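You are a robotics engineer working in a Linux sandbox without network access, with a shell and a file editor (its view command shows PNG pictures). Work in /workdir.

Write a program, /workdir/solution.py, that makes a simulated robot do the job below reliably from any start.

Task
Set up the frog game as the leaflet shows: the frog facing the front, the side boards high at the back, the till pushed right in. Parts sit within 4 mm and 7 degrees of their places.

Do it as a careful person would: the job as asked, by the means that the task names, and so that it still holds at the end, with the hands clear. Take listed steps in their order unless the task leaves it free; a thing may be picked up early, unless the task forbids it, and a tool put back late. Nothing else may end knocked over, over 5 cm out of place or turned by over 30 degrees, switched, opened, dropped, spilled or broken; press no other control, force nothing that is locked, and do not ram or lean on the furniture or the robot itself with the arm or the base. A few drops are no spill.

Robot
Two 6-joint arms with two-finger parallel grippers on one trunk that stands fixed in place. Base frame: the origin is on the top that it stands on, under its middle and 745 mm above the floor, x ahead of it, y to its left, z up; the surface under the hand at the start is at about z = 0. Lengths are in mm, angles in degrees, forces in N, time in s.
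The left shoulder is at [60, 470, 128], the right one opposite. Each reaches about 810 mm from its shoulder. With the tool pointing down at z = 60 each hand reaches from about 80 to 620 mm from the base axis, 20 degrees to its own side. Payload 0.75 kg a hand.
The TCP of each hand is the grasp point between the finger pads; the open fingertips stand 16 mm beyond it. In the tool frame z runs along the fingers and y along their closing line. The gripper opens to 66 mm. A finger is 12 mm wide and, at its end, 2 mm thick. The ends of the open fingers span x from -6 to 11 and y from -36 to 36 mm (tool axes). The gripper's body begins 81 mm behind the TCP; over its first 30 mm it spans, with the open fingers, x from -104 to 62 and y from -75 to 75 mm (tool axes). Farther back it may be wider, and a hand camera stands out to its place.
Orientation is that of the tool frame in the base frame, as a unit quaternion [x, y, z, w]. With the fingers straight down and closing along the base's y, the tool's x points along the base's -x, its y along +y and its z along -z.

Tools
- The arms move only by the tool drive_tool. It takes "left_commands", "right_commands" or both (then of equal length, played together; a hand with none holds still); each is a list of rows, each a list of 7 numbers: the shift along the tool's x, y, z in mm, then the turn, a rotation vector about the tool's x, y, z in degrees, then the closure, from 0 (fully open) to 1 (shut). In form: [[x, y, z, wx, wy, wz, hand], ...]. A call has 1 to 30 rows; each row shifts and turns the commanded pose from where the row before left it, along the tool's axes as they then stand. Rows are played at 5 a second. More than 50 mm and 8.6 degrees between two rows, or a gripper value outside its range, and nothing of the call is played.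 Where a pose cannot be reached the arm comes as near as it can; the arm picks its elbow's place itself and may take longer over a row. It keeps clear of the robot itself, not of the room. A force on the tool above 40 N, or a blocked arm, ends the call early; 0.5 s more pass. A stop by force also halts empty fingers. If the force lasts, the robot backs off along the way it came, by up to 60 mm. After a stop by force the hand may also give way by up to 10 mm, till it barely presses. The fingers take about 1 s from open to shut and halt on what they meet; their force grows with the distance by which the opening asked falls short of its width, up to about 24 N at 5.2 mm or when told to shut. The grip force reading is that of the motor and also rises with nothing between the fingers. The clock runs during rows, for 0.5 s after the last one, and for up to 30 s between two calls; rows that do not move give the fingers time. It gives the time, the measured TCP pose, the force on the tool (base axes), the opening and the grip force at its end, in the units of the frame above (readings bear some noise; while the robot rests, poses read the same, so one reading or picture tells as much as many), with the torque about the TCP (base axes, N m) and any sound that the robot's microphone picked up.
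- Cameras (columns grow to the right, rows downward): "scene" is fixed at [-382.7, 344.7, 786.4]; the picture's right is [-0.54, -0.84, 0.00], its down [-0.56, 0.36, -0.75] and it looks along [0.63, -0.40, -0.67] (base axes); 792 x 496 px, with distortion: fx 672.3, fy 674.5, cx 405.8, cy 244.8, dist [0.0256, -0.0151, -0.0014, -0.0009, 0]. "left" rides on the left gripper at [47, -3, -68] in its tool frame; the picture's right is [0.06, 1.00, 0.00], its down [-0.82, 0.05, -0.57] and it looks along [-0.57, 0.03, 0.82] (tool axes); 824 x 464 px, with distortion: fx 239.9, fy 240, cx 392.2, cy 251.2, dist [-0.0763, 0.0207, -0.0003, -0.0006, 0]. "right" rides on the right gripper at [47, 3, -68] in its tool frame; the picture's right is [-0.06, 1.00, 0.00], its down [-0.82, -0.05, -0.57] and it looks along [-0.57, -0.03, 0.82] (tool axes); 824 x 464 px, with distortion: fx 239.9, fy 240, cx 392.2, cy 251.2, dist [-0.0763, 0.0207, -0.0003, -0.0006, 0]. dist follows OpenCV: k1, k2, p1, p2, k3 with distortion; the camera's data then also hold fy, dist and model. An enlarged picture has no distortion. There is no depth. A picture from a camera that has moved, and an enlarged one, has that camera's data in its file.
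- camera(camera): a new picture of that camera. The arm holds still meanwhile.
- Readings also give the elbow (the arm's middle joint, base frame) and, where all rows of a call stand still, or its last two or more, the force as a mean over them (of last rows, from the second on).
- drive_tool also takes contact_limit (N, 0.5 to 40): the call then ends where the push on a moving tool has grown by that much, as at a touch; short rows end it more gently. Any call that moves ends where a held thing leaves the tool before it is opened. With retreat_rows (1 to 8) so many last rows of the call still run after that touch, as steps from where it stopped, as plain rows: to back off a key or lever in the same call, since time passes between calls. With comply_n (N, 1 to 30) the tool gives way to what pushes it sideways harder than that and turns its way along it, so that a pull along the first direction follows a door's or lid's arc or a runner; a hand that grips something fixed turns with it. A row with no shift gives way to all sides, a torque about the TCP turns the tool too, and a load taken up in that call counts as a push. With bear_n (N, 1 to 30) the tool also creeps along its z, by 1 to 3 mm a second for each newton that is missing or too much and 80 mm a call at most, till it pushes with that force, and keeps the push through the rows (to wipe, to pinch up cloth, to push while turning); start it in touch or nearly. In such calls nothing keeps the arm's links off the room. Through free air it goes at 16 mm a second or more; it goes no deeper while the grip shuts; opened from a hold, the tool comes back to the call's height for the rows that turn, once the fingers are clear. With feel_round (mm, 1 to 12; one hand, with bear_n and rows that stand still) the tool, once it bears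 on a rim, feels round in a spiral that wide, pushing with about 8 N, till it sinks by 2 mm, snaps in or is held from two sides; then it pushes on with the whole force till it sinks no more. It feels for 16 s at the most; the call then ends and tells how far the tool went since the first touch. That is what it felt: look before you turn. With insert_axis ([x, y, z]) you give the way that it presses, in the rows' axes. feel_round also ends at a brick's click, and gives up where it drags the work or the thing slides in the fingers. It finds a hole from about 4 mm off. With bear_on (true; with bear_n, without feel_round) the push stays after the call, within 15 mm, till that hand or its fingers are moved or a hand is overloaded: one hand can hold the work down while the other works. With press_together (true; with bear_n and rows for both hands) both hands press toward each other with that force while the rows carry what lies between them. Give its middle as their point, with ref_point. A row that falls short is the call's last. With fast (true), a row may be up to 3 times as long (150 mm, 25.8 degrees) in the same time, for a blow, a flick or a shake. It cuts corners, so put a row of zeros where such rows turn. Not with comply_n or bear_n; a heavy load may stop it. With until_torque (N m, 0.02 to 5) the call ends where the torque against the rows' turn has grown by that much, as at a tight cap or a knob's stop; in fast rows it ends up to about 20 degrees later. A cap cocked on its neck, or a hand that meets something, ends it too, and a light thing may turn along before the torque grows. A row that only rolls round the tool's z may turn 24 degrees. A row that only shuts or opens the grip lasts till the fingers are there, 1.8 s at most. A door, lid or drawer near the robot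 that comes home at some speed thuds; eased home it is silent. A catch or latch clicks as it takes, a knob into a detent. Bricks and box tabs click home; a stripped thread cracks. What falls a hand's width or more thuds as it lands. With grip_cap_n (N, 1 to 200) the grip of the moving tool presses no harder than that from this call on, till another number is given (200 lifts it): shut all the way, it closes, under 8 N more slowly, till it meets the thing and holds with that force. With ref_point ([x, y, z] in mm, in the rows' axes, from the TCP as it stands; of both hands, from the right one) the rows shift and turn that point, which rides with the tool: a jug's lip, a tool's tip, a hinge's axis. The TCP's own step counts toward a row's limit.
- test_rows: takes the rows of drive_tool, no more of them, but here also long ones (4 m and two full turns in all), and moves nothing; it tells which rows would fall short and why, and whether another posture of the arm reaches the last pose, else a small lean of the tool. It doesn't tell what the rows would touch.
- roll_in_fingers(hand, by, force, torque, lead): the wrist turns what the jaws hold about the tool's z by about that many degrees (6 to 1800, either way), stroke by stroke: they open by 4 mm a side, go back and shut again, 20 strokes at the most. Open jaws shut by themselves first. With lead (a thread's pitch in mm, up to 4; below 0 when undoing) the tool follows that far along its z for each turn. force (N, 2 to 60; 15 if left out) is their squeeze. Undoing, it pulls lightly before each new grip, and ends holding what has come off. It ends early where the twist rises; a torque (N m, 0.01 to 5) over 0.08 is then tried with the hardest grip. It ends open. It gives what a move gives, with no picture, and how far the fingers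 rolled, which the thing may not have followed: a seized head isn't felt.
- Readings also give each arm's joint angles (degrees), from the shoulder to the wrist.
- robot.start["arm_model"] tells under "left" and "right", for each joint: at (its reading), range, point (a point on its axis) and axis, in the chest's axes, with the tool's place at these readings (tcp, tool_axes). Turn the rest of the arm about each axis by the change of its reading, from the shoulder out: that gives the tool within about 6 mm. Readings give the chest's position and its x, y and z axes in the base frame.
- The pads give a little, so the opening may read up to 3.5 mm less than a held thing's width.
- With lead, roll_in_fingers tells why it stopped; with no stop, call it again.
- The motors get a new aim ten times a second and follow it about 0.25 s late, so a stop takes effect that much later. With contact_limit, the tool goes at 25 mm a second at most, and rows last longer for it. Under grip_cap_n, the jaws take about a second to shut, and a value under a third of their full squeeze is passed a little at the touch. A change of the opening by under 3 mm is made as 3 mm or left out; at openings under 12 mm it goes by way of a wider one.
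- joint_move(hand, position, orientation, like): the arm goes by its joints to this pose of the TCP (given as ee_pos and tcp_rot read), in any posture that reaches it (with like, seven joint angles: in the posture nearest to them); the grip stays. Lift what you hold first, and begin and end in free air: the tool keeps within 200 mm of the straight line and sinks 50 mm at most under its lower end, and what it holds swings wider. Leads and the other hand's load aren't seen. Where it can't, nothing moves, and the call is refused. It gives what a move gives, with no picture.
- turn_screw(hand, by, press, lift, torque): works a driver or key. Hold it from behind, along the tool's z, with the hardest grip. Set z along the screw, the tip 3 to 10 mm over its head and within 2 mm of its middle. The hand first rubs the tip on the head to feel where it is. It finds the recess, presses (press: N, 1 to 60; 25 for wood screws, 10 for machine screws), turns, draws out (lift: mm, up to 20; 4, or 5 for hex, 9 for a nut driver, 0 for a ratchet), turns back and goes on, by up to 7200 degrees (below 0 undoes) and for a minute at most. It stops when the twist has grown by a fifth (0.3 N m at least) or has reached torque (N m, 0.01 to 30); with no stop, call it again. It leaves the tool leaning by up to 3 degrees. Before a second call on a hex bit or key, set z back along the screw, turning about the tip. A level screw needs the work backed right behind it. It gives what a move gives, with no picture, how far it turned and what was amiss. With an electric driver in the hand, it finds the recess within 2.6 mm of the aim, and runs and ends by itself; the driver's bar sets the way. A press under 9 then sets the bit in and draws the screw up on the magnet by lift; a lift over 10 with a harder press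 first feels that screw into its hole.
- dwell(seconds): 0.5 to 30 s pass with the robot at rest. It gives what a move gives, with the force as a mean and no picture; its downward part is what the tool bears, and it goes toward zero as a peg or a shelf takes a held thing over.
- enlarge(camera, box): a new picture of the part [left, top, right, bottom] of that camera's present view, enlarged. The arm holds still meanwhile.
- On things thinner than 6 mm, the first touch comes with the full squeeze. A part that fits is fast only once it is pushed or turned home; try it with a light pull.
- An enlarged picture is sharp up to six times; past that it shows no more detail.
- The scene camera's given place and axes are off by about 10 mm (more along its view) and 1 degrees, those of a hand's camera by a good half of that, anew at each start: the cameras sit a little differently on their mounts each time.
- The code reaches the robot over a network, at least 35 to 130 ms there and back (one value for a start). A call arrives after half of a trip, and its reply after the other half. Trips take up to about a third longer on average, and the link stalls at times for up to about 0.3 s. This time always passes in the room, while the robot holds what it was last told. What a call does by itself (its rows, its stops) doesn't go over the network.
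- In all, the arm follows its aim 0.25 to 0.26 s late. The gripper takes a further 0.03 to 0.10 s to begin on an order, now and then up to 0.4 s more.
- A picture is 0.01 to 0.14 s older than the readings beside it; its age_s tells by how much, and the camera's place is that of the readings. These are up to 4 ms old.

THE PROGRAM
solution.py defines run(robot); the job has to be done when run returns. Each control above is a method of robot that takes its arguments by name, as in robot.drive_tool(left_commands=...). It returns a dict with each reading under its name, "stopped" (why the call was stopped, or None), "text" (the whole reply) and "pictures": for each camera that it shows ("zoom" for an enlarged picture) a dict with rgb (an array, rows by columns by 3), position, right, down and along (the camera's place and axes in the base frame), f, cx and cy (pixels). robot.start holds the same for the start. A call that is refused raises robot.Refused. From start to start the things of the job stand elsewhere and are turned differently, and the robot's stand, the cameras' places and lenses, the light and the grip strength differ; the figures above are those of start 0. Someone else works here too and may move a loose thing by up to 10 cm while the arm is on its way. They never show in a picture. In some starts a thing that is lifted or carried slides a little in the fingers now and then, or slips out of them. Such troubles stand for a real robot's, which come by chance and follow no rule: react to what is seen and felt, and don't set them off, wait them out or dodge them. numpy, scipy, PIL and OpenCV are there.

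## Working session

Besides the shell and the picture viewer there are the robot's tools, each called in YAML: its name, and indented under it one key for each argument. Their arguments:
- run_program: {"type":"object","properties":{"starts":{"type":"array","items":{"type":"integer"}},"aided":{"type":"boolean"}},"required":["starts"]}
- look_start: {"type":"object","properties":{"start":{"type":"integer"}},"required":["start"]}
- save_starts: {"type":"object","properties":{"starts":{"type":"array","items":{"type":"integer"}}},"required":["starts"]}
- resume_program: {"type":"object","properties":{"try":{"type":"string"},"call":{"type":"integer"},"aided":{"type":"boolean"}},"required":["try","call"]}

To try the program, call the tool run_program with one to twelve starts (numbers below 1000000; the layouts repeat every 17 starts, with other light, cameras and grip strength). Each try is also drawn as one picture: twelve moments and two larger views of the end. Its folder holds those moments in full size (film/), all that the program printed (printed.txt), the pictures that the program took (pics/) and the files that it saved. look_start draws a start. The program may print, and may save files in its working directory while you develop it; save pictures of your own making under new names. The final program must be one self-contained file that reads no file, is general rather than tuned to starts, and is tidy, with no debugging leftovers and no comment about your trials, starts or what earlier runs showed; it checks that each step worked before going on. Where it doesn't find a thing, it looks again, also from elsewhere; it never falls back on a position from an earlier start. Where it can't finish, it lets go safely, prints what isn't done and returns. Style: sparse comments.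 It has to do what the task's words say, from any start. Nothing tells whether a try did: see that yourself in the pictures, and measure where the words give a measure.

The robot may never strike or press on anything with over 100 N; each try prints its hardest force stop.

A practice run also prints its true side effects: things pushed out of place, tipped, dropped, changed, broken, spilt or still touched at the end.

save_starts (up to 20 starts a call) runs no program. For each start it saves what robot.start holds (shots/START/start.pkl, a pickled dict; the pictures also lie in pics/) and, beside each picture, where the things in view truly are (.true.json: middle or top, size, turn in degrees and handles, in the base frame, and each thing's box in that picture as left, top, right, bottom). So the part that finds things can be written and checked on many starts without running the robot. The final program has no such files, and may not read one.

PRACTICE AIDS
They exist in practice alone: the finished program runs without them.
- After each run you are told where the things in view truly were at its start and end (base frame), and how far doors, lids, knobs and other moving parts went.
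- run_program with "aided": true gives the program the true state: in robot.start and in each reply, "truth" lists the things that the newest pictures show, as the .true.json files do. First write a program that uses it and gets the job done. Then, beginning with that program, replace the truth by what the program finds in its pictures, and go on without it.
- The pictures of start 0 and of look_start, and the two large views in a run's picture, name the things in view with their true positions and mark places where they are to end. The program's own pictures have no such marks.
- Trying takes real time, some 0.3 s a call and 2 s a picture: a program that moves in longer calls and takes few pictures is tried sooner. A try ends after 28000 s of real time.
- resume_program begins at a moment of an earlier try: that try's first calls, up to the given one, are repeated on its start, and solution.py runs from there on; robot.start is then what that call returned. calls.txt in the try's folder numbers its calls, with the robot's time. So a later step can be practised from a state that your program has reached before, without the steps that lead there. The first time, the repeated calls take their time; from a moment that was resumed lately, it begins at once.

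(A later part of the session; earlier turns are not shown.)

```bash
cd /workdir; ls; wc -l src/* dev/*.py; cat build.sh
```

```text
build.sh
dev
pics
runs
shots
solution.py
src
start0
tools
   69 src/a_base.py
   78 src/b_solid.py
  107 src/c_models.py
  170 src/d_vision.py
   40 dev/ex.py
  424 dev/fg.py
  115 dev/geo.py
   19 dev/kin.py
   32 dev/vz.py
 1054 total
#!/bin/bash
cd /workdir; cat src/[a-z]_*.py > dev/fg.py
```

```bash
cd /workdir; cat src/a_base.py src/b_solid.py src/c_models.py src/d_vision.py
```

```text
"""Sets up the frog game: frog, paddle wheel, bridges, back board, side boards, till.

Every part has a small solid model. Its edges are fitted to the hand cameras' pictures, both to
find the part and to steer it, in the fingers, onto its place on the cabinet.
"""
import cv2
import numpy as np
from scipy.spatial import ConvexHull
from scipy.spatial.transform import Rotation


# ---------------------------------------------------------------- poses (4 x 4, mm and degrees)

def pose(p=(0, 0, 0), R=None):
    T = np.eye(4)
    T[:3, 3] = p
    if R is not None:
        T[:3, :3] = R
    return T


def shift(x=0.0, y=0.0, z=0.0):
    return pose((x, y, z))


def turn(x=0.0, y=0.0, z=0.0):
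    return pose(R=Rotation.from_rotvec([x, y, z], degrees=True).as_matrix())


def to_pose(v):
    return shift(*v[:3]) @ turn(*v[3:])


def to_vec(T):
    return np.r_[T[:3, 3], Rotation.from_matrix(T[:3, :3]).as_rotvec(degrees=True)]


def inv(T):
    return pose(-T[:3, :3].T @ T[:3, 3], T[:3, :3].T)


def apply(T, P):
    return np.asarray(P, float) @ T[:3, :3].T + T[:3, 3]


def norm(v):
    return np.linalg.norm(v, axis=-1)


def unit(v):
    return v / np.maximum(norm(v), 1e-9)[..., None]


def wrap(angle):
    return (angle + 180) % 360 - 180


def yaw_of(T):
    return np.degrees(np.arctan2(T[1, 0] - T[0, 1], T[0, 0] + T[1, 1]))


def tilt_of(T):
    return np.degrees(np.arccos(np.clip(T[2, 2], -1, 1)))


def flat(x, y, yaw, z=0.0):
    return shift(x, y, z) @ turn(z=yaw)


# ---------------------------------------------------------------- solid models

class Solid:
    """A convex piece of one colour, with points along its edges. Unseen pieces only hide others."""

    def __init__(self, points, colour, seen=True, creases=False, step=1.0):
        points = np.asarray(points, float)
        hull = ConvexHull(points)
        eq = hull.equations
        self.points, self.colour = points[hull.vertices], colour
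        self.planes = eq[np.unique(np.round(eq, 4) + 0.0, axis=0, return_index=True)[1]]
        rows = []
        for i, (corners, others) in enumerate(zip(hull.simplices, hull.neighbors) if seen else ()):
            for k, j in enumerate(others):
                bend = eq[i, :3] @ eq[j, :3]
                if j < i or bend > 0.9999:
                    continue
                a, b = points[np.delete(corners, k)]
                n = max(1, int(norm(b - a) / step))
                along = a + (b - a) * ((np.arange(n) + 0.5) / n)[:, None]
                rest = np.r_[unit(b - a), eq[i, :3], eq[j, :3], creases and bend < 0.6]
                rows.append(np.c_[along, np.tile(rest, (n, 1))])
        self.edges = np.vstack(rows) if rows else np.zeros((0, 13))


class Model:
    """Solids, and the rims of upright round holes in them: (x, y, radius, top, colour)."""

    def __init__(self, solids, holes=()):
        self.solids = solids
        self.planes = np.vstack([s.planes for s in solids])
        self.starts = np.cumsum([0] + [len(s.planes) for s in solids[:-1]])
        self.points = np.vstack([s.points for s in solids])
        edges = [s.edges for s in solids]
        colours = [np.full(len(s.edges), s.colour) for s in solids]
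        for x, y, r, top, colour in holes:
            a = np.linspace(0, 2 * np.pi, max(24, int(6 * r)), endpoint=False)
            c, s, o = np.cos(a), np.sin(a), np.zeros(len(a))
            edges.append(np.c_[x + r * c, y + r * s, o + top, -s, c, o, o, o, o + 1, -c, -s, o, o])
            colours.append(np.full(len(a), colour))
        self.edges, self.colours = np.vstack(edges), np.concatenate(colours)
        self.rims = np.arange(len(self.edges)) >= sum(len(s.edges) for s in solids)
        self.solid_colours = np.array([s.colour for s in solids])

    def cast(self, origin, rays):
        """How far along each ray the model begins (inf: missed), and the colour there."""
        slope = (rays @ self.planes[:, :3].T).astype(np.float32)
        gap = (self.planes[:, :3] @ origin + self.planes[:, 3]).astype(np.float32)
        slope[slope == 0] = 1e-9
        t = -gap / slope
        enter = np.maximum.reduceat(np.where(slope < 0, t, -np.inf), self.starts, axis=1)
        leave = np.minimum.reduceat(np.where(slope > 0, t, np.inf), self.starts, axis=1)
        enter[(enter >= leave) | (enter <= 0)] = np.inf
        return enter.min(1), self.solid_colours[enter.argmin(1)]


def box(xs, ys, zs):
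    return np.array([(x, y, z) for x in xs for y in ys for z in zs], float)


def slab(outline, axis, span):
    """A flat outline drawn out along an axis."""
    return np.vstack([np.insert(np.array(outline, float), axis, s, axis=1) for s in span])


def lathe(centre, axis, profile, n=12):
    """Rings (place along the axis, radius) round an axis through centre."""
    a = (np.arange(n) + 0.5) * 2 * np.pi / n
    ring = np.c_[np.cos(a), np.sin(a)]
    return np.vstack([slab(np.array(centre) + r * ring, axis, [s]) for s, r in profile])


def egg(centre, radii, lean=0.0):
    lat = np.radians(np.linspace(-78, 78, 7))
    ball = lathe((0, 0), 2, zip(np.sin(lat), np.cos(lat)), 14)
    return apply(shift(*centre) @ turn(x=lean), ball * radii)


# ---------------------------------------------------------------- the game's parts
# The cabinet's frame: origin on the table under its middle, x to its right, y to its back.

GREEN, BRASS, STEEL, RED, CREAM, WOOD, BROWN, BLACK = range(8)
TOP = 62.0


def ramp(x, lo, hi):
    return np.clip((x - lo) / (hi - lo), 0, 1)


def likeness(rgb, colour):
    """How well white-balanced pixels suit a colour, or one colour for each row, from 0 to 1."""
    if np.ndim(colour):
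        out = np.zeros(rgb.shape[:-1], np.float32)
        for c in np.unique(colour):
            out[colour == c] = likeness(rgb[colour == c], c)
        return out
    R, G, B = np.moveaxis(np.log(rgb + 8), -1, 0)
    r, b = R - G, B - G
    if colour == GREEN:
        return ramp(r, 0.0, -0.12) * ramp(b, -0.6, -0.45)
    if colour == BRASS:
        return ramp(b, -0.3, -0.5) * ramp(r, 0.6, 0.45)
    if colour == BLACK:
        return ramp(G, 4.5, 4.2) * ramp(np.abs(r), 0.25, 0.12)
    return np.ones_like(r)


def channel(x, y, yaw):
    """A brass post with a slot; (x, y) is the slot's closed end, which lies towards yaw."""
    cheeks = [slab([(3.5 * s, 0), (7.5 * s, 0), (7.5 * s, 32), (5 * s, 32), (3.5 * s, 29)], 0, (0, -8))
              for s in (-1, 1)]
    return [Solid(apply(flat(x, y, yaw, TOP), p), BRASS) for p in cheeks + [box((0, 2.5), (-7.5, 7.5), (0, 32))]]


def cabinet_model():
    solids = [Solid(box((-140, 140), (-110, 110), (TOP - 8, TOP)), GREEN),
              Solid(box((-140, 140), (-110, 110), (0, 7)), BROWN, creases=True)]
    for s in (-1, 1):
        solids += [Solid(lathe((s * x, y), 2, [(TOP, 3), (TOP + 9.5, 3), (TOP + 11.2, 1.5)]), BRASS)
                   for x, y in ((20, 35), (56, -60), (114, -60))]
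        solids += channel(119.2 * s, 100.2, 90 - 90 * s) + channel(131.1, 87.2 * s, 90 * s)
        solids += channel(-131.1, 87.2 * s, 90 * s)
        fork = (19.2 * s, 22.8 * s)
        solids.append(Solid(box(fork, (-68.9, -51.1), (TOP, TOP + 21)), BRASS))
        solids += [Solid(slab(np.array([(3.6, 21), (8.9, 21), (8.9, 34), (5.1, 34), (3.6, 31)]) * (t, 1)
                              + (-60, TOP), 0, fork), BRASS) for t in (-1, 1)]
        solids += [Solid(box((a * s, b * s), (-110, 110), (7, TOP - 8)), BROWN, creases=True)
                   for a, b in ((51.7, 58.5), (129, 140))]
    holes = ((-85, 45), (85, 45), (-85, -60), (0, -60), (85, -60))
    return Model(solids, [(x, y, 16.85, TOP, GREEN) for x, y in holes])


def frog_model():
    solids = [Solid(box((-27, 27), (-28, 28), (0, 12)), BRASS, creases=True),
              Solid(egg((0, 4, 26), (16, 22, 15)), BRASS),
              Solid(egg((0, -14.3, 46.7), (16.4, 16.6, 5.9), -31), BRASS),
              Solid(egg((0, -17, 33), (16, 15, 3), 10), BRASS),
              Solid(egg((0, -16, 39.5), (13.6, 10.7, 5.2)), BROWN, seen=False)]
    for s in (-1, 1):
        solids += [Solid(egg((16.6 * s, 16.5, 19), (6.3, 10.5, 7.5)), BRASS),
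                   Solid(egg((8.9 * s, -11, 52.2), (4.2, 4.2, 4.2)), BRASS)]
    return Model(solids, [(20 * s, 0, 3.7, 12, BRASS) for s in (-1, 1)])


def wheel_model():
    paddles = [Solid(apply(turn(x=a), box((-17, 17), (-19, 19), (-1.5, 1.5))), BRASS) for a in (45, 135)]
    return Model(paddles + [Solid(lathe((0, 0), 0, [(-29, 3), (29, 3)]), STEEL)])


def bridge_model():
    a = np.linspace(0, np.pi, 11)
    outer, inner = (np.vstack([(r, 0), np.c_[r * np.cos(a), 16 + r * np.sin(a)], (-r, 0)]) for r in (22.5, 19.5))
    solids = [Solid(slab(np.vstack([outer[k:k + 2], inner[k:k + 2]]), 1, (-9, 9)), STEEL) for k in range(12)]
    solids += [Solid(lathe((x, 0), 2, [(0, 8), (8, 8)], 20), STEEL, creases=True) for x in (-29, 29)]
    return Model(solids, [(x, 0, 3.6, 8, STEEL) for x in (-29, 29)])


def till_model():
    walls = (((-48, -44), (0, 84)), ((44, 48), (0, 84)), ((-48, 48), (0, 4)), ((-48, 48), (80, 84)))
    return Model([Solid(box(xs, ys, (0, 37)), WOOD) for xs, ys in walls] + [
        Solid(box((-48, 48), (0, 84), (0, 4)), WOOD),
        Solid(box((-58, 58), (-8, 0), (2, 42)), RED),
        Solid(lathe((0, 21.5), 1, [(-8, 4.5), (-18, 4.5)]), BRASS),
        Solid(lathe((0, 21.5), 1, [(-18, 9), (-28, 9)], 16), BRASS)])


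def board_model(outline, colour):
    return Model([Solid(slab(outline, 1, (-3, 3)), colour)])


def finger_model(width):
    """The two fingers in the tool's frame. Only their ends are fitted."""
    solids = []
    for s in (-1, 1):
        place = lambda points: (np.array(points, float) + (0, width / 2, 0)) * (1, s, 1)
        end = np.vstack([box((-2.1, 8.3), (-0.1, 0.3), (16,)), box((-23.9, 20.4), (6, 26.8), (-45,))])
        solids.append(Solid(place(end), BLACK))
    return Model(solids)


CABINET, FROG, WHEEL, BRIDGE, TILL = cabinet_model(), frog_model(), wheel_model(), bridge_model(), till_model()
BACK = board_model([(s * x, z) for s in (-1, 1) for x, z in ((118, 0), (118, 75), (90, 97), (45, 111), (0, 115))], CREAM)
SIDE = board_model([(-86, 0), (86, 0), (86, 75), (60, 75), (-86, 42)], RED)


# ---------------------------------------------------------------- fitting models to pictures

class Frame:
    """A pose to be estimated. It is believed to within sigma, along and about its own axes."""

    def __init__(self, T, sigma=None):
        self.T, self.prior = T.copy(), T.copy()
        self.sigma = None if sigma is None else np.repeat(sigma, 6 // len(sigma)).astype(float)


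def chained(frames):
    T = np.eye(4)
    for f in frames:
        T = T @ f.T
    return T


def camera_pose(picture):
    u, _, vt = np.linalg.svd(np.c_[picture["right"], picture["down"], picture["along"]])
    return pose(picture["position"], u @ vt)


class View:
    """A picture, the chain of frames that leads to its camera, and the things in it."""

    def __init__(self, picture, chain, gains=(1, 1, 1)):
        self.rgb = cv2.GaussianBlur(picture["rgb"].astype(np.float32), (0, 0), 0.6) * np.float32(gains)
        self.f = np.array([picture["f"], picture.get("fy", picture["f"])])
        self.c = np.array([picture["cx"], picture["cy"]])
        self.dist = np.array(picture.get("dist", np.zeros(5)), float)
        self.size = np.array(self.rgb.shape[1::-1])
        self.chain, self.things = chain, []

    def add(self, model, chain, fitted=True):
        self.things.append((model, chain, fitted))
        return self

    def relative(self, chain):
        return inv(chained(self.chain)) @ chained(chain)

    def project(self, P):
        xy = P[:, :2] / np.maximum(P[:, 2:], 1.0)
        x, y = xy.T
        k1, k2, p1, p2, k3 = self.dist
        r2 = x * x + y * y
        q = np.minimum(r2, 6.0)
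        xy = xy * (1 + q * (k1 + q * (k2 + q * k3)))[:, None]
        xy += np.c_[2 * p1 * x * y + p2 * (q + 2 * x * x), p1 * (q + 2 * y * y) + 2 * p2 * x * y]
        return xy * self.f + self.c

    def rays(self, uv):
        uv = np.asarray(uv, float).reshape(-1, 2)
        P = np.c_[(uv - self.c) / self.f, np.ones(len(uv))]
        for _ in range(8 if self.dist.any() else 0):
            P[:, :2] += (uv - self.project(P)) / self.f
        return P

    def inside(self, uv, margin=3):
        return ((uv > margin) & (uv < self.size - 1 - margin)).all(1)

    def cast(self, rays):
        """Depth, colour and index of the nearest modelled thing along each ray."""
        depth = np.full(len(rays), np.inf)
        colour, index = np.full(len(rays), -1), np.full(len(rays), -1)
        for k, (model, chain, _) in enumerate(self.things):
            T = inv(self.relative(chain))
            t, c = model.cast(T[:3, 3], rays @ T[:3, :3].T)
            near = t < depth
            depth[near], colour[near], index[near] = t[near], c[near], k
        return depth, colour, index

    def outline(self, model, chain, most=400):
        """The model's visible edge points: place, outward normal in the picture, colour, crease."""
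        T = self.relative(chain)
        E = model.edges
        sight = inv(T)[:3, 3] - E[:, :3]
        a, b = (E[:, 6:9] * sight).sum(1) > 0, (E[:, 9:12] * sight).sum(1) > 0
        crease = a & b & (E[:, 12] > 0)
        P = apply(T, E[:, :3])
        uv = self.project(P)
        k = np.flatnonzero(((a != b) | crease) & (P[:, 2] > 15) & self.inside(uv))
        cell = 2.0
        while True:
            k = k[np.unique((uv[k] // cell) @ [1, 4096], return_index=True)[1]]
            if len(k) <= 1.5 * most:
                break
            cell *= 1.5
        E, P, uv, crease, colour = E[k], P[k], uv[k], crease[k], model.colours[k]
        along = self.project(P + 0.1 * E[:, 3:6] @ T[:3, :3].T) - uv
        normal = unit(along[:, ::-1] * [1, -1])
        out = self.project(P + 0.1 * (E[:, 6:9] + E[:, 9:12]) @ T[:3, :3].T) - uv
        normal *= np.where((out * normal).sum(1) < 0, -1, 1)[:, None]
        keep = norm(along) > 0.03 * self.f[0] / P[:, 2]
        keep &= self.cast(P / P[:, 2:])[0] > P[:, 2] - 0.5
        depth, beyond, _ = self.cast(self.rays(uv + 1.5 * normal))
        rim = model.rims[k]
        keep &= crease | rim | ((depth > P[:, 2] - 0.5) & (beyond != colour))
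        return E[keep, :3], normal[keep], colour[keep], crease[keep]

    def match(self, model, chain, reach, most=400):
        """Looks along each edge point's normal for the edge in the picture."""
        P, normal, colour, crease = self.outline(model, chain, most)
        if len(P) == 0:
            return P, normal, np.zeros((0, 2)), np.zeros(0)
        uv = self.project(apply(self.relative(chain), P))
        offsets = np.arange(-np.ceil(reach) - 4, np.ceil(reach) + 5)
        at = (uv[:, None] + offsets[:, None] * normal[:, None]).astype(np.float32)
        side = (normal[:, None, ::-1] * [1, -1]).astype(np.float32)
        strip = sum(cv2.remap(self.rgb, at + s * side, None, cv2.INTER_LINEAR,
                              borderMode=cv2.BORDER_REPLICATE) for s in (-1, 0, 1)) / 3
        inner, outer = strip[:, 1:-5], strip[:, 5:-1]
        slope = norm(strip[:, 4:-2] - strip[:, 2:-4])
        contrast = slope / (np.maximum(norm(inner), norm(outer)) + 20)
        own, other = likeness(inner, colour), likeness(outer, colour)
        agrees = np.where(crease[:, None], np.minimum(own, other), own * (1 - 0.8 * other))
        offsets = offsets[3:-3]
        quality = np.minimum(contrast / 0.1, 1) * agrees
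        peak = (slope[:, 1:-1] >= slope[:, :-2]) & (slope[:, 1:-1] > slope[:, 2:])
        score = quality[:, 1:-1] * peak * np.exp(-0.7 * (offsets[1:-1] / reach) ** 2)
        i, j = np.arange(len(P)), score.argmax(1) + 1
        lo, mid, hi = slope[i, j - 1], slope[i, j], slope[i, j + 1]
        found = offsets[j] + np.clip(0.5 * (hi - lo) / np.maximum(2 * mid - lo - hi, 1e-6), -0.5, 0.5)
        weight = quality[i, j] * (score[i, j - 1] > 0.08)
        return P, normal, uv + found[:, None] * normal, weight


def fit(views, reaches=(12, 6, 3, 2), most=400):
    """Moves all free frames till the models' edges lie on those in the pictures.

    Returns, by model, the share of its visible edge points that were met, and their number.
    """
    frames = []
    for v in views:
        for f in v.chain + [f for _, chain, fitted in v.things if fitted for f in chain]:
            if f.sigma is not None and f not in frames:
                frames.append(f)
    slot = {f: slice(6 * k, 6 * k + 6) for k, f in enumerate(frames)}
    for reach in reaches:
        matches = [(v, model, chain, *v.match(model, chain, reach, most))
                   for v in views for model, chain, fitted in v.things if fitted]
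        for width in (0.6 * reach, 0.4 * reach, 0.25 * reach, 0.25 * reach):
            H, g = np.zeros((6 * len(frames),) * 2), np.zeros(6 * len(frames))
            met = {}
            for v, model, chain, P, normal, target, weight in matches:
                Q = apply(v.relative(chain), P)
                uv = v.project(Q)
                miss = ((target - uv) * normal).sum(1)
                met.setdefault(model, []).extend((np.abs(miss) < 1.2) & (weight > 0.15))
                grad = np.stack([((v.project(Q + d) - uv) * normal).sum(1) for d in np.eye(3) * 0.01], 1) * 100
                J = np.zeros((len(P), len(g)))
                for sign, links in ((1, chain), (-1, v.chain)):
                    for k, f in enumerate(links):
                        if f in slot:
                            T = inv(v.relative(links[:k + 1]))
                            d = grad @ T[:3, :3].T
                            J[:, slot[f]] += sign * np.c_[d, np.radians(np.cross(apply(T, Q), d))]
                w = weight / (1 + (miss / (width + 0.3)) ** 2) ** 2 / (1 + 0.5 * width) ** 2
                H += J.T @ (J * w[:, None])
                g += J.T @ (miss * w)
            for f in frames:
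                H[slot[f], slot[f]] += np.diag(f.sigma ** -2)
                g[slot[f]] += to_vec(inv(f.T) @ f.prior) / f.sigma ** 2
            step = np.linalg.solve(H, g) if frames else g
            for f in frames:
                f.T = f.T @ to_pose(step[slot[f]])
    for f in frames:
        f.spread = np.sqrt(np.diag(np.linalg.inv(H))[slot[f]])
    return {model: (np.mean(m) if m else 0.0, len(m)) for model, m in met.items()}
```

```bash
cd /workdir; cat dev/kin.py dev/vz.py dev/ex.py; cat /tmp/t4.py; cat solution.py
```

```text
from vz import *
J6=[0,1,3,4,5,6]
class K:
    def __init__(s,m):
        s.at=np.array(m['at'])[J6]; s.p=np.array(m['point'])[J6]+[0,0,128]; s.a=unit(np.array(m['axis'])[J6])
        u,_,vt=np.linalg.svd(np.array(m['tool_axes']).T); s.T0=pose(np.array(m['tcp'])+[0,0,128],u@vt)
    def fk(s,q,full=False):
        T=np.eye(4); ax=[]
        for p,a,d in zip(s.p,s.a,q-s.at):
            ax.append((apply(T,p),T[:3,:3]@a)); T=T@shift(*p)@turn(*(a*d))@shift(*-p)
        return (T@s.T0,ax) if full else T@s.T0
    def ik(s,T,q):
        q=q.copy()
        for _ in range(8):
            F,ax=s.fk(q,True); J=np.array([np.r_[np.radians(np.cross(a,F[:3,3]-p)),a] for p,a in ax]).T
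            d=np.linalg.solve(J,np.r_[T[:3,3]-F[:3,3],to_vec(T@inv(F))[3:]]); q+=d/max(1,np.abs(d).max()/25)
        return q
def tool(r,h): return pose(r[h+'_ee_pos'],Rotation.from_quat(r[h+'_tcp_rot']).as_matrix())
def down(x,y,z,yaw=0,pitch=0): return flat(x,y,yaw,z)@turn(y=pitch)@turn(y=180)
import sys,json,pickle,glob; sys.path.insert(0,'/workdir/dev')
from fg import *
import fg
np.set_printoptions(suppress=True,precision=2,linewidth=220)
def loadpic(path):
    p=json.load(open(path[:-4]+'.json')); p['rgb']=cv2.imread(path)[...,::-1].copy(); return p
def draw(v,scale=2,crop=None,allm=True,gain=1.0,most=1500):
    im=np.clip(v.rgb*gain,0,255).astype(np.uint8)
    x0=y0=0
    if crop is not None:
        x0,y0,x1,y1=[int(a) for a in crop]; x0=max(x0,0); y0=max(y0,0); im=im[y0:y1,x0:x1]
    im=cv2.resize(im,None,fx=scale,fy=scale,interpolation=cv2.INTER_CUBIC)
    for model,chain,fitted in v.things:
        if not (fitted or allm) or len(model.edges)==0: continue
        P,n,c,cr=v.outline(model,chain,most)
        if not len(P): continue
        uv=(v.project(apply(v.relative(chain),P))-[x0,y0]+0.5)*scale-0.5
        for u,k in zip(uv,cr):
            cv2.circle(im,(int(round(u[0]*16)),int(round(u[1]*16))),10,(0,255,255) if k else ((255,0,255) if fitted else (80,160,255)),-1,cv2.LINE_AA,4)
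    return im
def around(v,model,chain,m=12):
    uv=v.project(apply(v.relative(chain),model.points)); return np.r_[np.maximum(uv.min(0)-m,0),np.minimum(uv.max(0)+m,v.size)]
def tile(ims,cols,out='/tmp/a.png',labels=None):
    w=max(i.shape[1] for i in ims); h=max(i.shape[0] for i in ims)
    W=np.zeros((h*((len(ims)+cols-1)//cols),w*cols,3),np.uint8)
    for k,i in enumerate(ims):
        W[(k//cols)*h:(k//cols)*h+i.shape[0],(k%cols)*w:(k%cols)*w+i.shape[1]]=i
        if labels: cv2.putText(W,str(labels[k]),((k%cols)*w+4,(k//cols)*h+14),0,0.45,(255,255,0),1)
    cv2.imwrite(out,W[...,::-1])
def fitcrop(v,model,chain,size=520,**kw):
    b=around(v,model,chain); s=size/max(b[2]-b[0],b[3]-b[1],1)
    return draw(v,s,b,**kw)
import numpy as np, pickle, os, sys
from scipy.spatial.transform import Rotation as Rot
np.set_printoptions(suppress=True,precision=2,linewidth=200)
def pose(r,h):
    return np.array(r[h+'_ee_pos'],float), Rot.from_quat(r[h+'_tcp_rot']).as_matrix()
def Rz(a): return Rot.from_euler('z',a,degrees=True).as_matrix()
def down(yaw,pitch=0,roll=0):
    return Rz(yaw)@Rot.from_euler('y',pitch,degrees=True).as_matrix()@Rot.from_euler('x',roll,degrees=True).as_matrix()@np.diag([-1.,1,-1])
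class X:
    def __init__(s,robot):
        s.robot=robot; s.r=robot.start
        s.cmd={h:pose(robot.start,h) for h in ('left','right')}
        s.grip={'left':0,'right':0}; s.log=[]; s.shots=[]
    def rep(s,h,tag=''):
        r=s.r; p,R=pose(r,h)
        print(tag,h,'t',r['t'],'p',p,'err',np.round(p-s.cmd[h][0],1),np.round(Rot.from_matrix(R@s.cmd[h][1].T).as_rotvec(degrees=True),2),'F',r[h+'_contact_force'],'w',r[h+'_width'],r['stopped'])
    def rows(s,h,p,R,step=30):
        p0,R0=s.cmd[h]; p=np.array(p,float)
        w=Rot.from_matrix(R0.T@R).as_rotvec(degrees=True)
        n=int(max(1,np.ceil(np.linalg.norm(p-p0)/step),np.ceil(np.linalg.norm(w)/8)))
        rows=[]; Rk=R0
        for k in range(n):
            rows.append(list(Rk.T@(p-p0)/n)+list(w/n)+[s.grip[h]])
            Rk=Rk@Rot.from_rotvec(w/n,degrees=True).as_matrix()
        s.cmd[h]=(p,R)
        return rows
    def play(s,h,rows,quiet=False,**kw):
        s.r=s.robot.drive_tool(**{h+'_commands':[[float(x) for x in r] for r in rows]},**kw)
        s.log.append((h,s.cmd[h],{k:v for k,v in s.r.items() if k!='pictures'}))
        if not quiet: s.rep(h)
        if s.r['stopped']: print(s.r['text'].split('\nt:')[0][:400])
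    def go(s,h,p,R,extra=1,step=30,quiet=False,**kw):
        s.play(h,s.rows(h,p,R,step)+[[0]*6+[s.grip[h]]]*extra,quiet,**kw)
    def shot(s,h,boxes=(),tag=''):
        r=s.robot.camera(camera=h); s.shots.append((tag,h,r['pictures'][h],{k:v for k,v in s.r.items() if k!='pictures'},r.get('truth')))
        for b in boxes:
            z=s.robot.enlarge(camera=h,box=b); s.shots.append((tag+'z',h,z['pictures']['zoom'],None,None))
        return r
    def save(s):
        pickle.dump({'log':s.log,'shots':s.shots,'start':s.robot.start},open('data.pkl','wb'))
import sys; sys.path.insert(0,'/workdir/dev')
from vz import *
from scipy.optimize import least_squares
out=pickle.load(open('/tmp/kin.pkl','rb'))
J6=[0,1,3,4,5,6]
class K:
    def __init__(s,m):
        s.at=np.array(m['at'])[J6]; s.p=np.array(m['point'])[J6]+[0,0,128]; s.a=unit(np.array(m['axis'])[J6])
        u,_,vt=np.linalg.svd(np.array(m['tool_axes']).T); s.T0=pose(np.array(m['tcp'])+[0,0,128],u@vt)
    def fk(s,q,full=False):
        T=np.eye(4); ax=[]
        for p,a,d in zip(s.p,s.a,q-s.at):
            ax.append((apply(T,p),T[:3,:3]@a)); T=T@shift(*p)@turn(*(a*d))@shift(*-p)
        return (T@s.T0,ax) if full else T@s.T0
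    def ik(s,T,q):
        q=q.copy()
        for _ in range(6):
            F,ax=s.fk(q,True); J=np.array([np.r_[np.radians(np.cross(a,F[:3,3]-p)),a] for p,a in ax]).T
            q+=np.linalg.solve(J,np.r_[T[:3,3]-F[:3,3],to_vec(T@inv(F))[3:]])
        return q
    def grav(s,q):
        F,ax=s.fk(q,True); pts=[(ax[1][0]+ax[2][0])/2,(ax[2][0]+ax[4][0])/2,(ax[5][0]+ax[4][0])/2,(ax[5][0]+F[:3,3])/2]; first=[1,2,4,5]; m=[0.8,0.9,0.3,0.7]
        return np.array([sum(np.cross(c-p,[0,0,-9.81*mm])@a for c,f,mm in zip(pts,first,m) if f>=j) for j,(p,a) in enumerate(ax)])/1000
def tool(r,h): return pose(r[h+'_ee_pos'],Rotation.from_quat(r[h+'_tcp_rot']).as_matrix())
if __name__=='__main__':
  for (run,hand),(m,L,E,C) in out.items():
    k=K(m); L=L[4:22]
    Q=np.array([np.array(r[hand+'_joint angles'])[J6] for _,r,*_ in L]); Tr=[tool(r,hand) for _,r,*_ in L]; Tt=[l[2] for l in L]
    print(run,hand,'fk err',np.abs([to_vec(inv(k.fk(q))@T) for q,T in zip(Q,Tr)]).max(0))
    G=np.array([k.grav(q) for q in Q]); sp=np.array([np.maximum(l[4],[.15,.15,.15,.05,.05,.05]) for l in L])
    for name,useg,usec in (('offs',0,0),('offs+grav',1,0),('offs+grav+cam',1,1)):
        def res(x,raw=False):
            R=[]
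            for q,g,T,t,s in zip(Q,G,Tr,Tt,sp):
                P=flat(*x[:3],x[3])@T@inv(k.fk(q))@k.fk(q+x[4:10]+useg*x[10:16]*g)@to_pose(x[16:22]*usec)
                R.append(to_vec(inv(P)@t)/(1 if raw else s))
            return np.array(R) if raw else np.r_[np.ravel(R),x/np.r_[.5,.5,.4,2,[3]*6,[1]*6,1,1,1,.5,.5,.5]]
        x=least_squares(res,np.zeros(22),loss='soft_l1').x
        print('  ',name,x[:4],x[4:10],x[10:16]*useg,x[16:]*usec,'rms',res(x,True).std(0))
    print(G.min(0),G.max(0))
import sys; sys.path.insert(0,'/workdir/dev')
from kin import *
def run(robot):
    S={}
    t={t['name']:t for t in robot.start['truth']}['token till']; x,y=t['centre'][:2]
    def say(tag,r,h): print(tag,r['t'],r[h+'_ee_pos'],r[h+'_contact_force'],r['stopped'],)
    def jm(h,T):
        r=robot.joint_move(hand=h,position=list(T[:3,3]),orientation=list(Rotation.from_matrix(T[:3,:3]).as_quat())); S[h]=T; say('jm',r,h)
    def rows(h,T,step,g):
        v=to_vec(inv(S[h])@T); n=int(max(1,norm(v[:3])/step+1,norm(v[3:])/8+1)); A=S[h]; out=[]; P=A
        for i in range(1,n+1):
            Q=A@to_pose(v*i/n); out.append([float(a) for a in to_vec(inv(P)@Q)]+[g]); P=Q
        return out
    def go(h,T,step=20,g=1,**kw):
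        r=robot.drive_tool(**{h+'_commands':rows(h,T,step,g)},**kw); S[h]=T; say('go',r,h)
    S['right']=None
    jm('left',down(270,260,230,-90,-55)); 
    for yaw in (0,90,45):
        jm('right',down(270,-110,200,yaw)); robot.camera(camera='left')
    robot.enlarge(camera='scene',box=[330,20,560,250])
    jm('left',down(300,330,260,0))
    h='right'; C=flat(198,-11,-83)
    p=apply(C,[131,-84.5,0]); jm(h,down(p[0],p[1],170,7)); go(h,down(p[0],p[1],95,7),g=0,step=10); robot.camera(camera=h)
    go(h,S[h],g=1); robot.camera(camera=h)
    for k in range(1,7):
        go(h,down(p[0]+22*k,p[1]-10*k,95,7+6*k),step=4)
    robot.camera(camera=h)
    go(h,S[h],g=0); go(h,shift(0,0,100)@S[h],g=0)
```

View /workdir/start0/pics/000_scene.png

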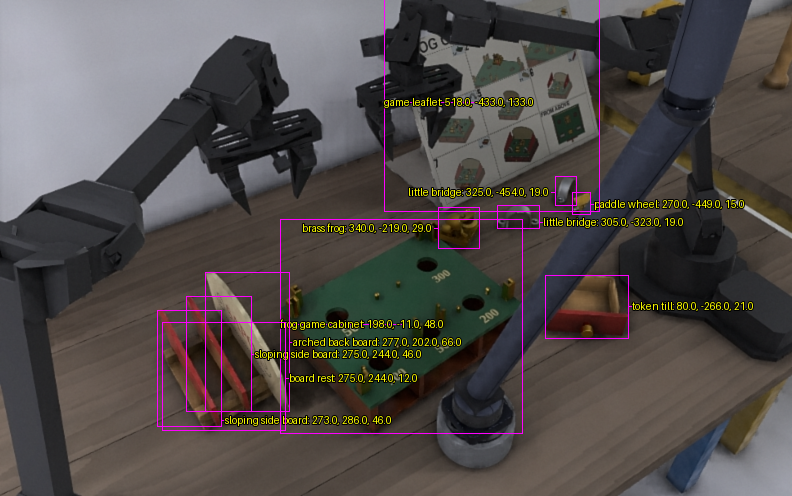

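```bash
cd /workdir; ls runs runs/012_start0 shots/0 shots/0/pics; python -c "
import pickle
s=pickle.load(open('shots/0/start.pkl','rb'))
print(s.keys()); print(s['arm_model']['right']); print({k:(v if k!='rgb' else v.shape) for k,v in s['pictures']['right'].items()})
"; cat shots/0/pics/000_scene.true.json | head -c 3000
```

```text
runs:
002_start15
003_start15
004_start6
005_start1
005_start10
005_start15
005_start4
005_start6
005_start8
006_start1
006_start8
007_start1
008_start1
009_start1
010_start0
011_start0
012_start0

runs/012_start0:
calls.txt
film
film.png
pics
printed.txt
solution.py

shots/0:
pics
start.pkl

shots/0/pics:
000_left.json
000_left.png
000_left.true.json
000_right.json
000_right.png
000_right.true.json
000_scene.json
000_scene.png
000_scene.true.json
dict_keys(['stopped', 'text', 't', 'left_ee_pos', 'left_tcp_rot', 'left_contact_force', 'left_moment', 'left_width', 'left_finger_force', 'left_joint angles', 'left_elbow', 'right_ee_pos', 'right_tcp_rot', 'right_contact_force', 'right_moment', 'right_width', 'right_finger_force', 'right_joint angles', 'right_elbow', 'chest position', 'chest axes', 'pictures', 'arm_model'])
{'at': [52.43, 19.42, 0.0, 62.2, 0.06, 99.37, 52.16], 'range': [[-175.0, 175.0], [-104.0, 70.0], [0.0, 0.0], [2.0, 178.0], [-175.0, 175.0], [-105.0, 126.0], [-175.0, 175.0]], 'point': [[60.0, -470.0, -48.0], [60.0, -470.0, 0.0], [60.0, -470.0, 0.0], [155.1, -346.4, 263.2], [275.7, -189.6, 292.3], [336.0, -111.2, 306.9], [334.8, -112.5, 202.2]], 'axis': [[0.0, 0.0, 1.0], [-0.7927, 0.6097, 0.0], [0.0, 0.0, 0.0], [-0.7927, 0.6097, 0.0], [0.6032, 0.7842, 0.1457], [-0.7927, 0.6096, 0.001], [-0.0113, -0.0131, -0.9999]], 'slides': [False, False, False, False, False, False, False], 'tcp': [333.8, -113.8, 107.2], 'tool_axes': [[-0.9999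, -0.0041, 0.0106], [-0.0042, 0.9999, -0.013], [-0.0105, -0.0131, -0.9999]]}
{'position': array([ 287.6, -109.4,  304.6]), 'right': array([ 0.0573,  0.9982, -0.0126]), 'down': array([ 0.8228, -0.0401,  0.5669]), 'along': array([ 0.5654, -0.0428, -0.8237]), 'f': 239.9, 'cx': 392.2, 'cy': 251.2, 'fy': 240.0, 'dist': array([-0.0763,  0.0207, -0.0003, -0.0006,  0.    ]), 'model': 'radial', 'age_s': 0.036, 'rgb': (464, 824, 3)}
{"time_s": 0.0, "things": [{"name": "frog game cabinet", "centre": [198.0, -11.0, 48.0], "size": [280.0, 220.0, 96.0], "yaw": -83.0, "tilt": 0, "foot_top_z": [0.0, 96.0], "box": [280, 219, 522, 433]}, {"name": "arched back board", "centre": [277.0, 202.0, 66.0], "size": [236.0, 6.0, 115.0], "yaw": 3.0, "tilt": 0, "foot_top_z": [9.0, 124.0], "box": [205, 272, 289, 411]}, {"name": "sloping side board", "centre": [273.0, 286.0, 46.0], "size": [172.0, 6.0, 75.0], "yaw": 3.0, "tilt": 0, "foot_top_z": [9.0, 84.0], "box": [157, 310, 221, 426]}, {"name": "little bridge", "centre": [305.0, -323.0, 19.0], "size": [74.0, 18.0, 38.0], "yaw": -124.0, "tilt": 0, "foot_top_z": [0.0, 39.0], "box": [497, 205, 539, 228]}, {"name": "sloping side board", "centre": [275.0, 244.0, 46.0], "size": [172.0, 6.0, 75.0], "yaw": 3.0, "tilt": 0, "foot_top_z": [9.0, 84.0], "box": [186, 296, 251, 411]}, {"name": "little bridge", "centre": [325.0, -454.0, 19.0], "size": [74.0, 18.0, 38.0], "yaw": -64.0, "tilt": 0, "foot_top_z": [0.0, 39.0], "box": [555, 176, 576, 205]}, {"name": "brass frog", "centre": [340.0, -219.0, 29.0], "size": [54.0, 61.0, 57.0], "yaw": -60.0, "tilt": 0, "foot_top_z": [0.0, 57.0], "box": [438, 207, 479, 248]}, {"name": "paddle wheel", "centre": [270.0, -449.0, 15.0], "size": [29.0, 29.0, 58.0], "yaw": -2.0, "tilt": 90, "foot_top_z": [0.0, 29.0], "box": [572, 192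, 590, 214]}, {"name": "token till", "centre": [80.0, -266.0, 21.0], "size": [116.0, 112.0, 42.0], "yaw": -128.0, "tilt": 0, "foot_top_z": [0.0, 42.0], "box": [545, 275, 628, 338]}, {"name": "board rest", "centre": [275.0, 244.0, 12.0], "size": [120.0, 150.0, 24.0], "yaw": -87.0, "tilt": 0, "foot_top_z": [0.0, 24.0], "box": [162, 322, 285, 430]}, {"name": "game leaflet", "centre": [518.0, -433.0, 133.0], "size": [420.0, 193.0, 265.0], "yaw": -86.0, "tilt": 0, "foot_top_z": [0.0, 265.0], "box": [384, -11, 599, 211]}]}
```

```bash
cd /workdir; cat runs/006_start1/solution.py; ls /tmp/*.py; python - <<'E'
import pickle,numpy as np
for k in range(0,17,4):
    s=pickle.load(open(f'shots/{k}/start.pkl','rb'))
    print(k,s['arm_model']['left']['point'][1],s['arm_model']['right']['point'][1],s['chest position'],s['chest axes'][0],s['pictures']['left']['f'],s['pictures']['left']['cx'],s['pictures']['left']['cy'],s['pictures']['left']['rgb'].shape, s['left_ee_pos'])
E
```

```text
import sys; sys.path.insert(0,'/workdir/dev')
from ex import *
def run(robot):
    x=X(robot)
    T={t['name']:t for t in robot.start['truth']}
    c=T['frog game cabinet']; Rc=Rz(c['yaw']); pc=np.array([*c['centre'][:2],0]); yw=c['yaw']+90
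    W=lambda *p: pc+Rc@np.array(p,float)
    park={'left':[330,380,260],'right':[300,-380,260]}
    x.go('left',park['left'],down(0),quiet=True)
    rng=np.random.default_rng(1)
    for h,s in (('right',1),('left',-1)):
        x.go(h,W(0,-20,200),down(yw,15),quiet=True)
        for g in (0,0.3,0.6,1,0):
            x.grip[h]=g; x.go(h,*x.cmd[h],extra=5,quiet=True); x.shot(h,tag='grip')
        for P,yaw,pitch in [((0,0,150),0,20),((0,-50,140),0,0),((90*s,-50,140),0,10),((-90*s,-50,140),0,10),((0,60,150),0,20),((0,60,150),45*s,10),((0,60,170),90*s,10),((0,-40,150),90*s,10),((120*s,0,170),60*s,0),((200*s,0,170),60*s,0),((200*s,120,170),80*s,0),((100*s,60,170),0,20),((0,60,170),-45*s,10),((0,80,170),-90*s,10),((0,0,250),0,25)]:
            x.go(h,W(*P),down(yw+yaw,pitch),quiet=True); x.shot(h,tag='kin')
        x.go(h,W(0,0,150),down(yw,10),quiet=True)
        p,R=x.cmd[h]
        for k in range(14):
            x.go(h,p+rng.normal(0,5,3),R@Rz(rng.normal(0,3)),quiet=True); x.shot(h,tag='micro')
        x.go(h,park[h],down(0),quiet=True)
    x.save()
/tmp/h.py
/tmp/t.py
/tmp/t1.py
/tmp/t2.py
/tmp/t3.py
/tmp/t4.py
/tmp/t5.py
/tmp/t6.py
/tmp/t7.py
/tmp/t8.py
0 [60.0, 470.0, 0.0] [60.0, -470.0, 0.0] [-0.0, 0.0, 128.0] [1.0, -0.0004, 0.0] 239.9 392.2 251.2 (464, 824, 3) [330.7, 122.3, 234.9]
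4 [60.0, 470.0, 0.0] [60.0, -470.0, 0.0] [-0.0, 0.0, 128.0] [1.0, -0.0004, 0.0] 239.9 392.2 251.2 (464, 824, 3) [334.9, 111.0, 264.7]
8 [60.0, 470.0, 0.0] [60.0, -470.0, 0.0] [-0.1, -0.1, 128.1] [1.0, -0.0004, 0.0] 239.9 392.2 251.2 (464, 824, 3) [337.7, 101.9, 235.3]
12 [60.0, 470.0, 0.0] [60.0, -470.0, 0.0] [0.0, -0.1, 128.0] [1.0, -0.0004, 0.0] 239.9 392.2 251.2 (464, 824, 3) [322.5, 143.1, 235.9]
16 [60.0, 470.0, 0.0] [60.0, -470.0, 0.0] [-0.1, -0.2, 128.1] [1.0, -0.0004, 0.0] 239.9 392.2 251.2 (464, 824, 3) [342.7, 81.9, 235.3]
```

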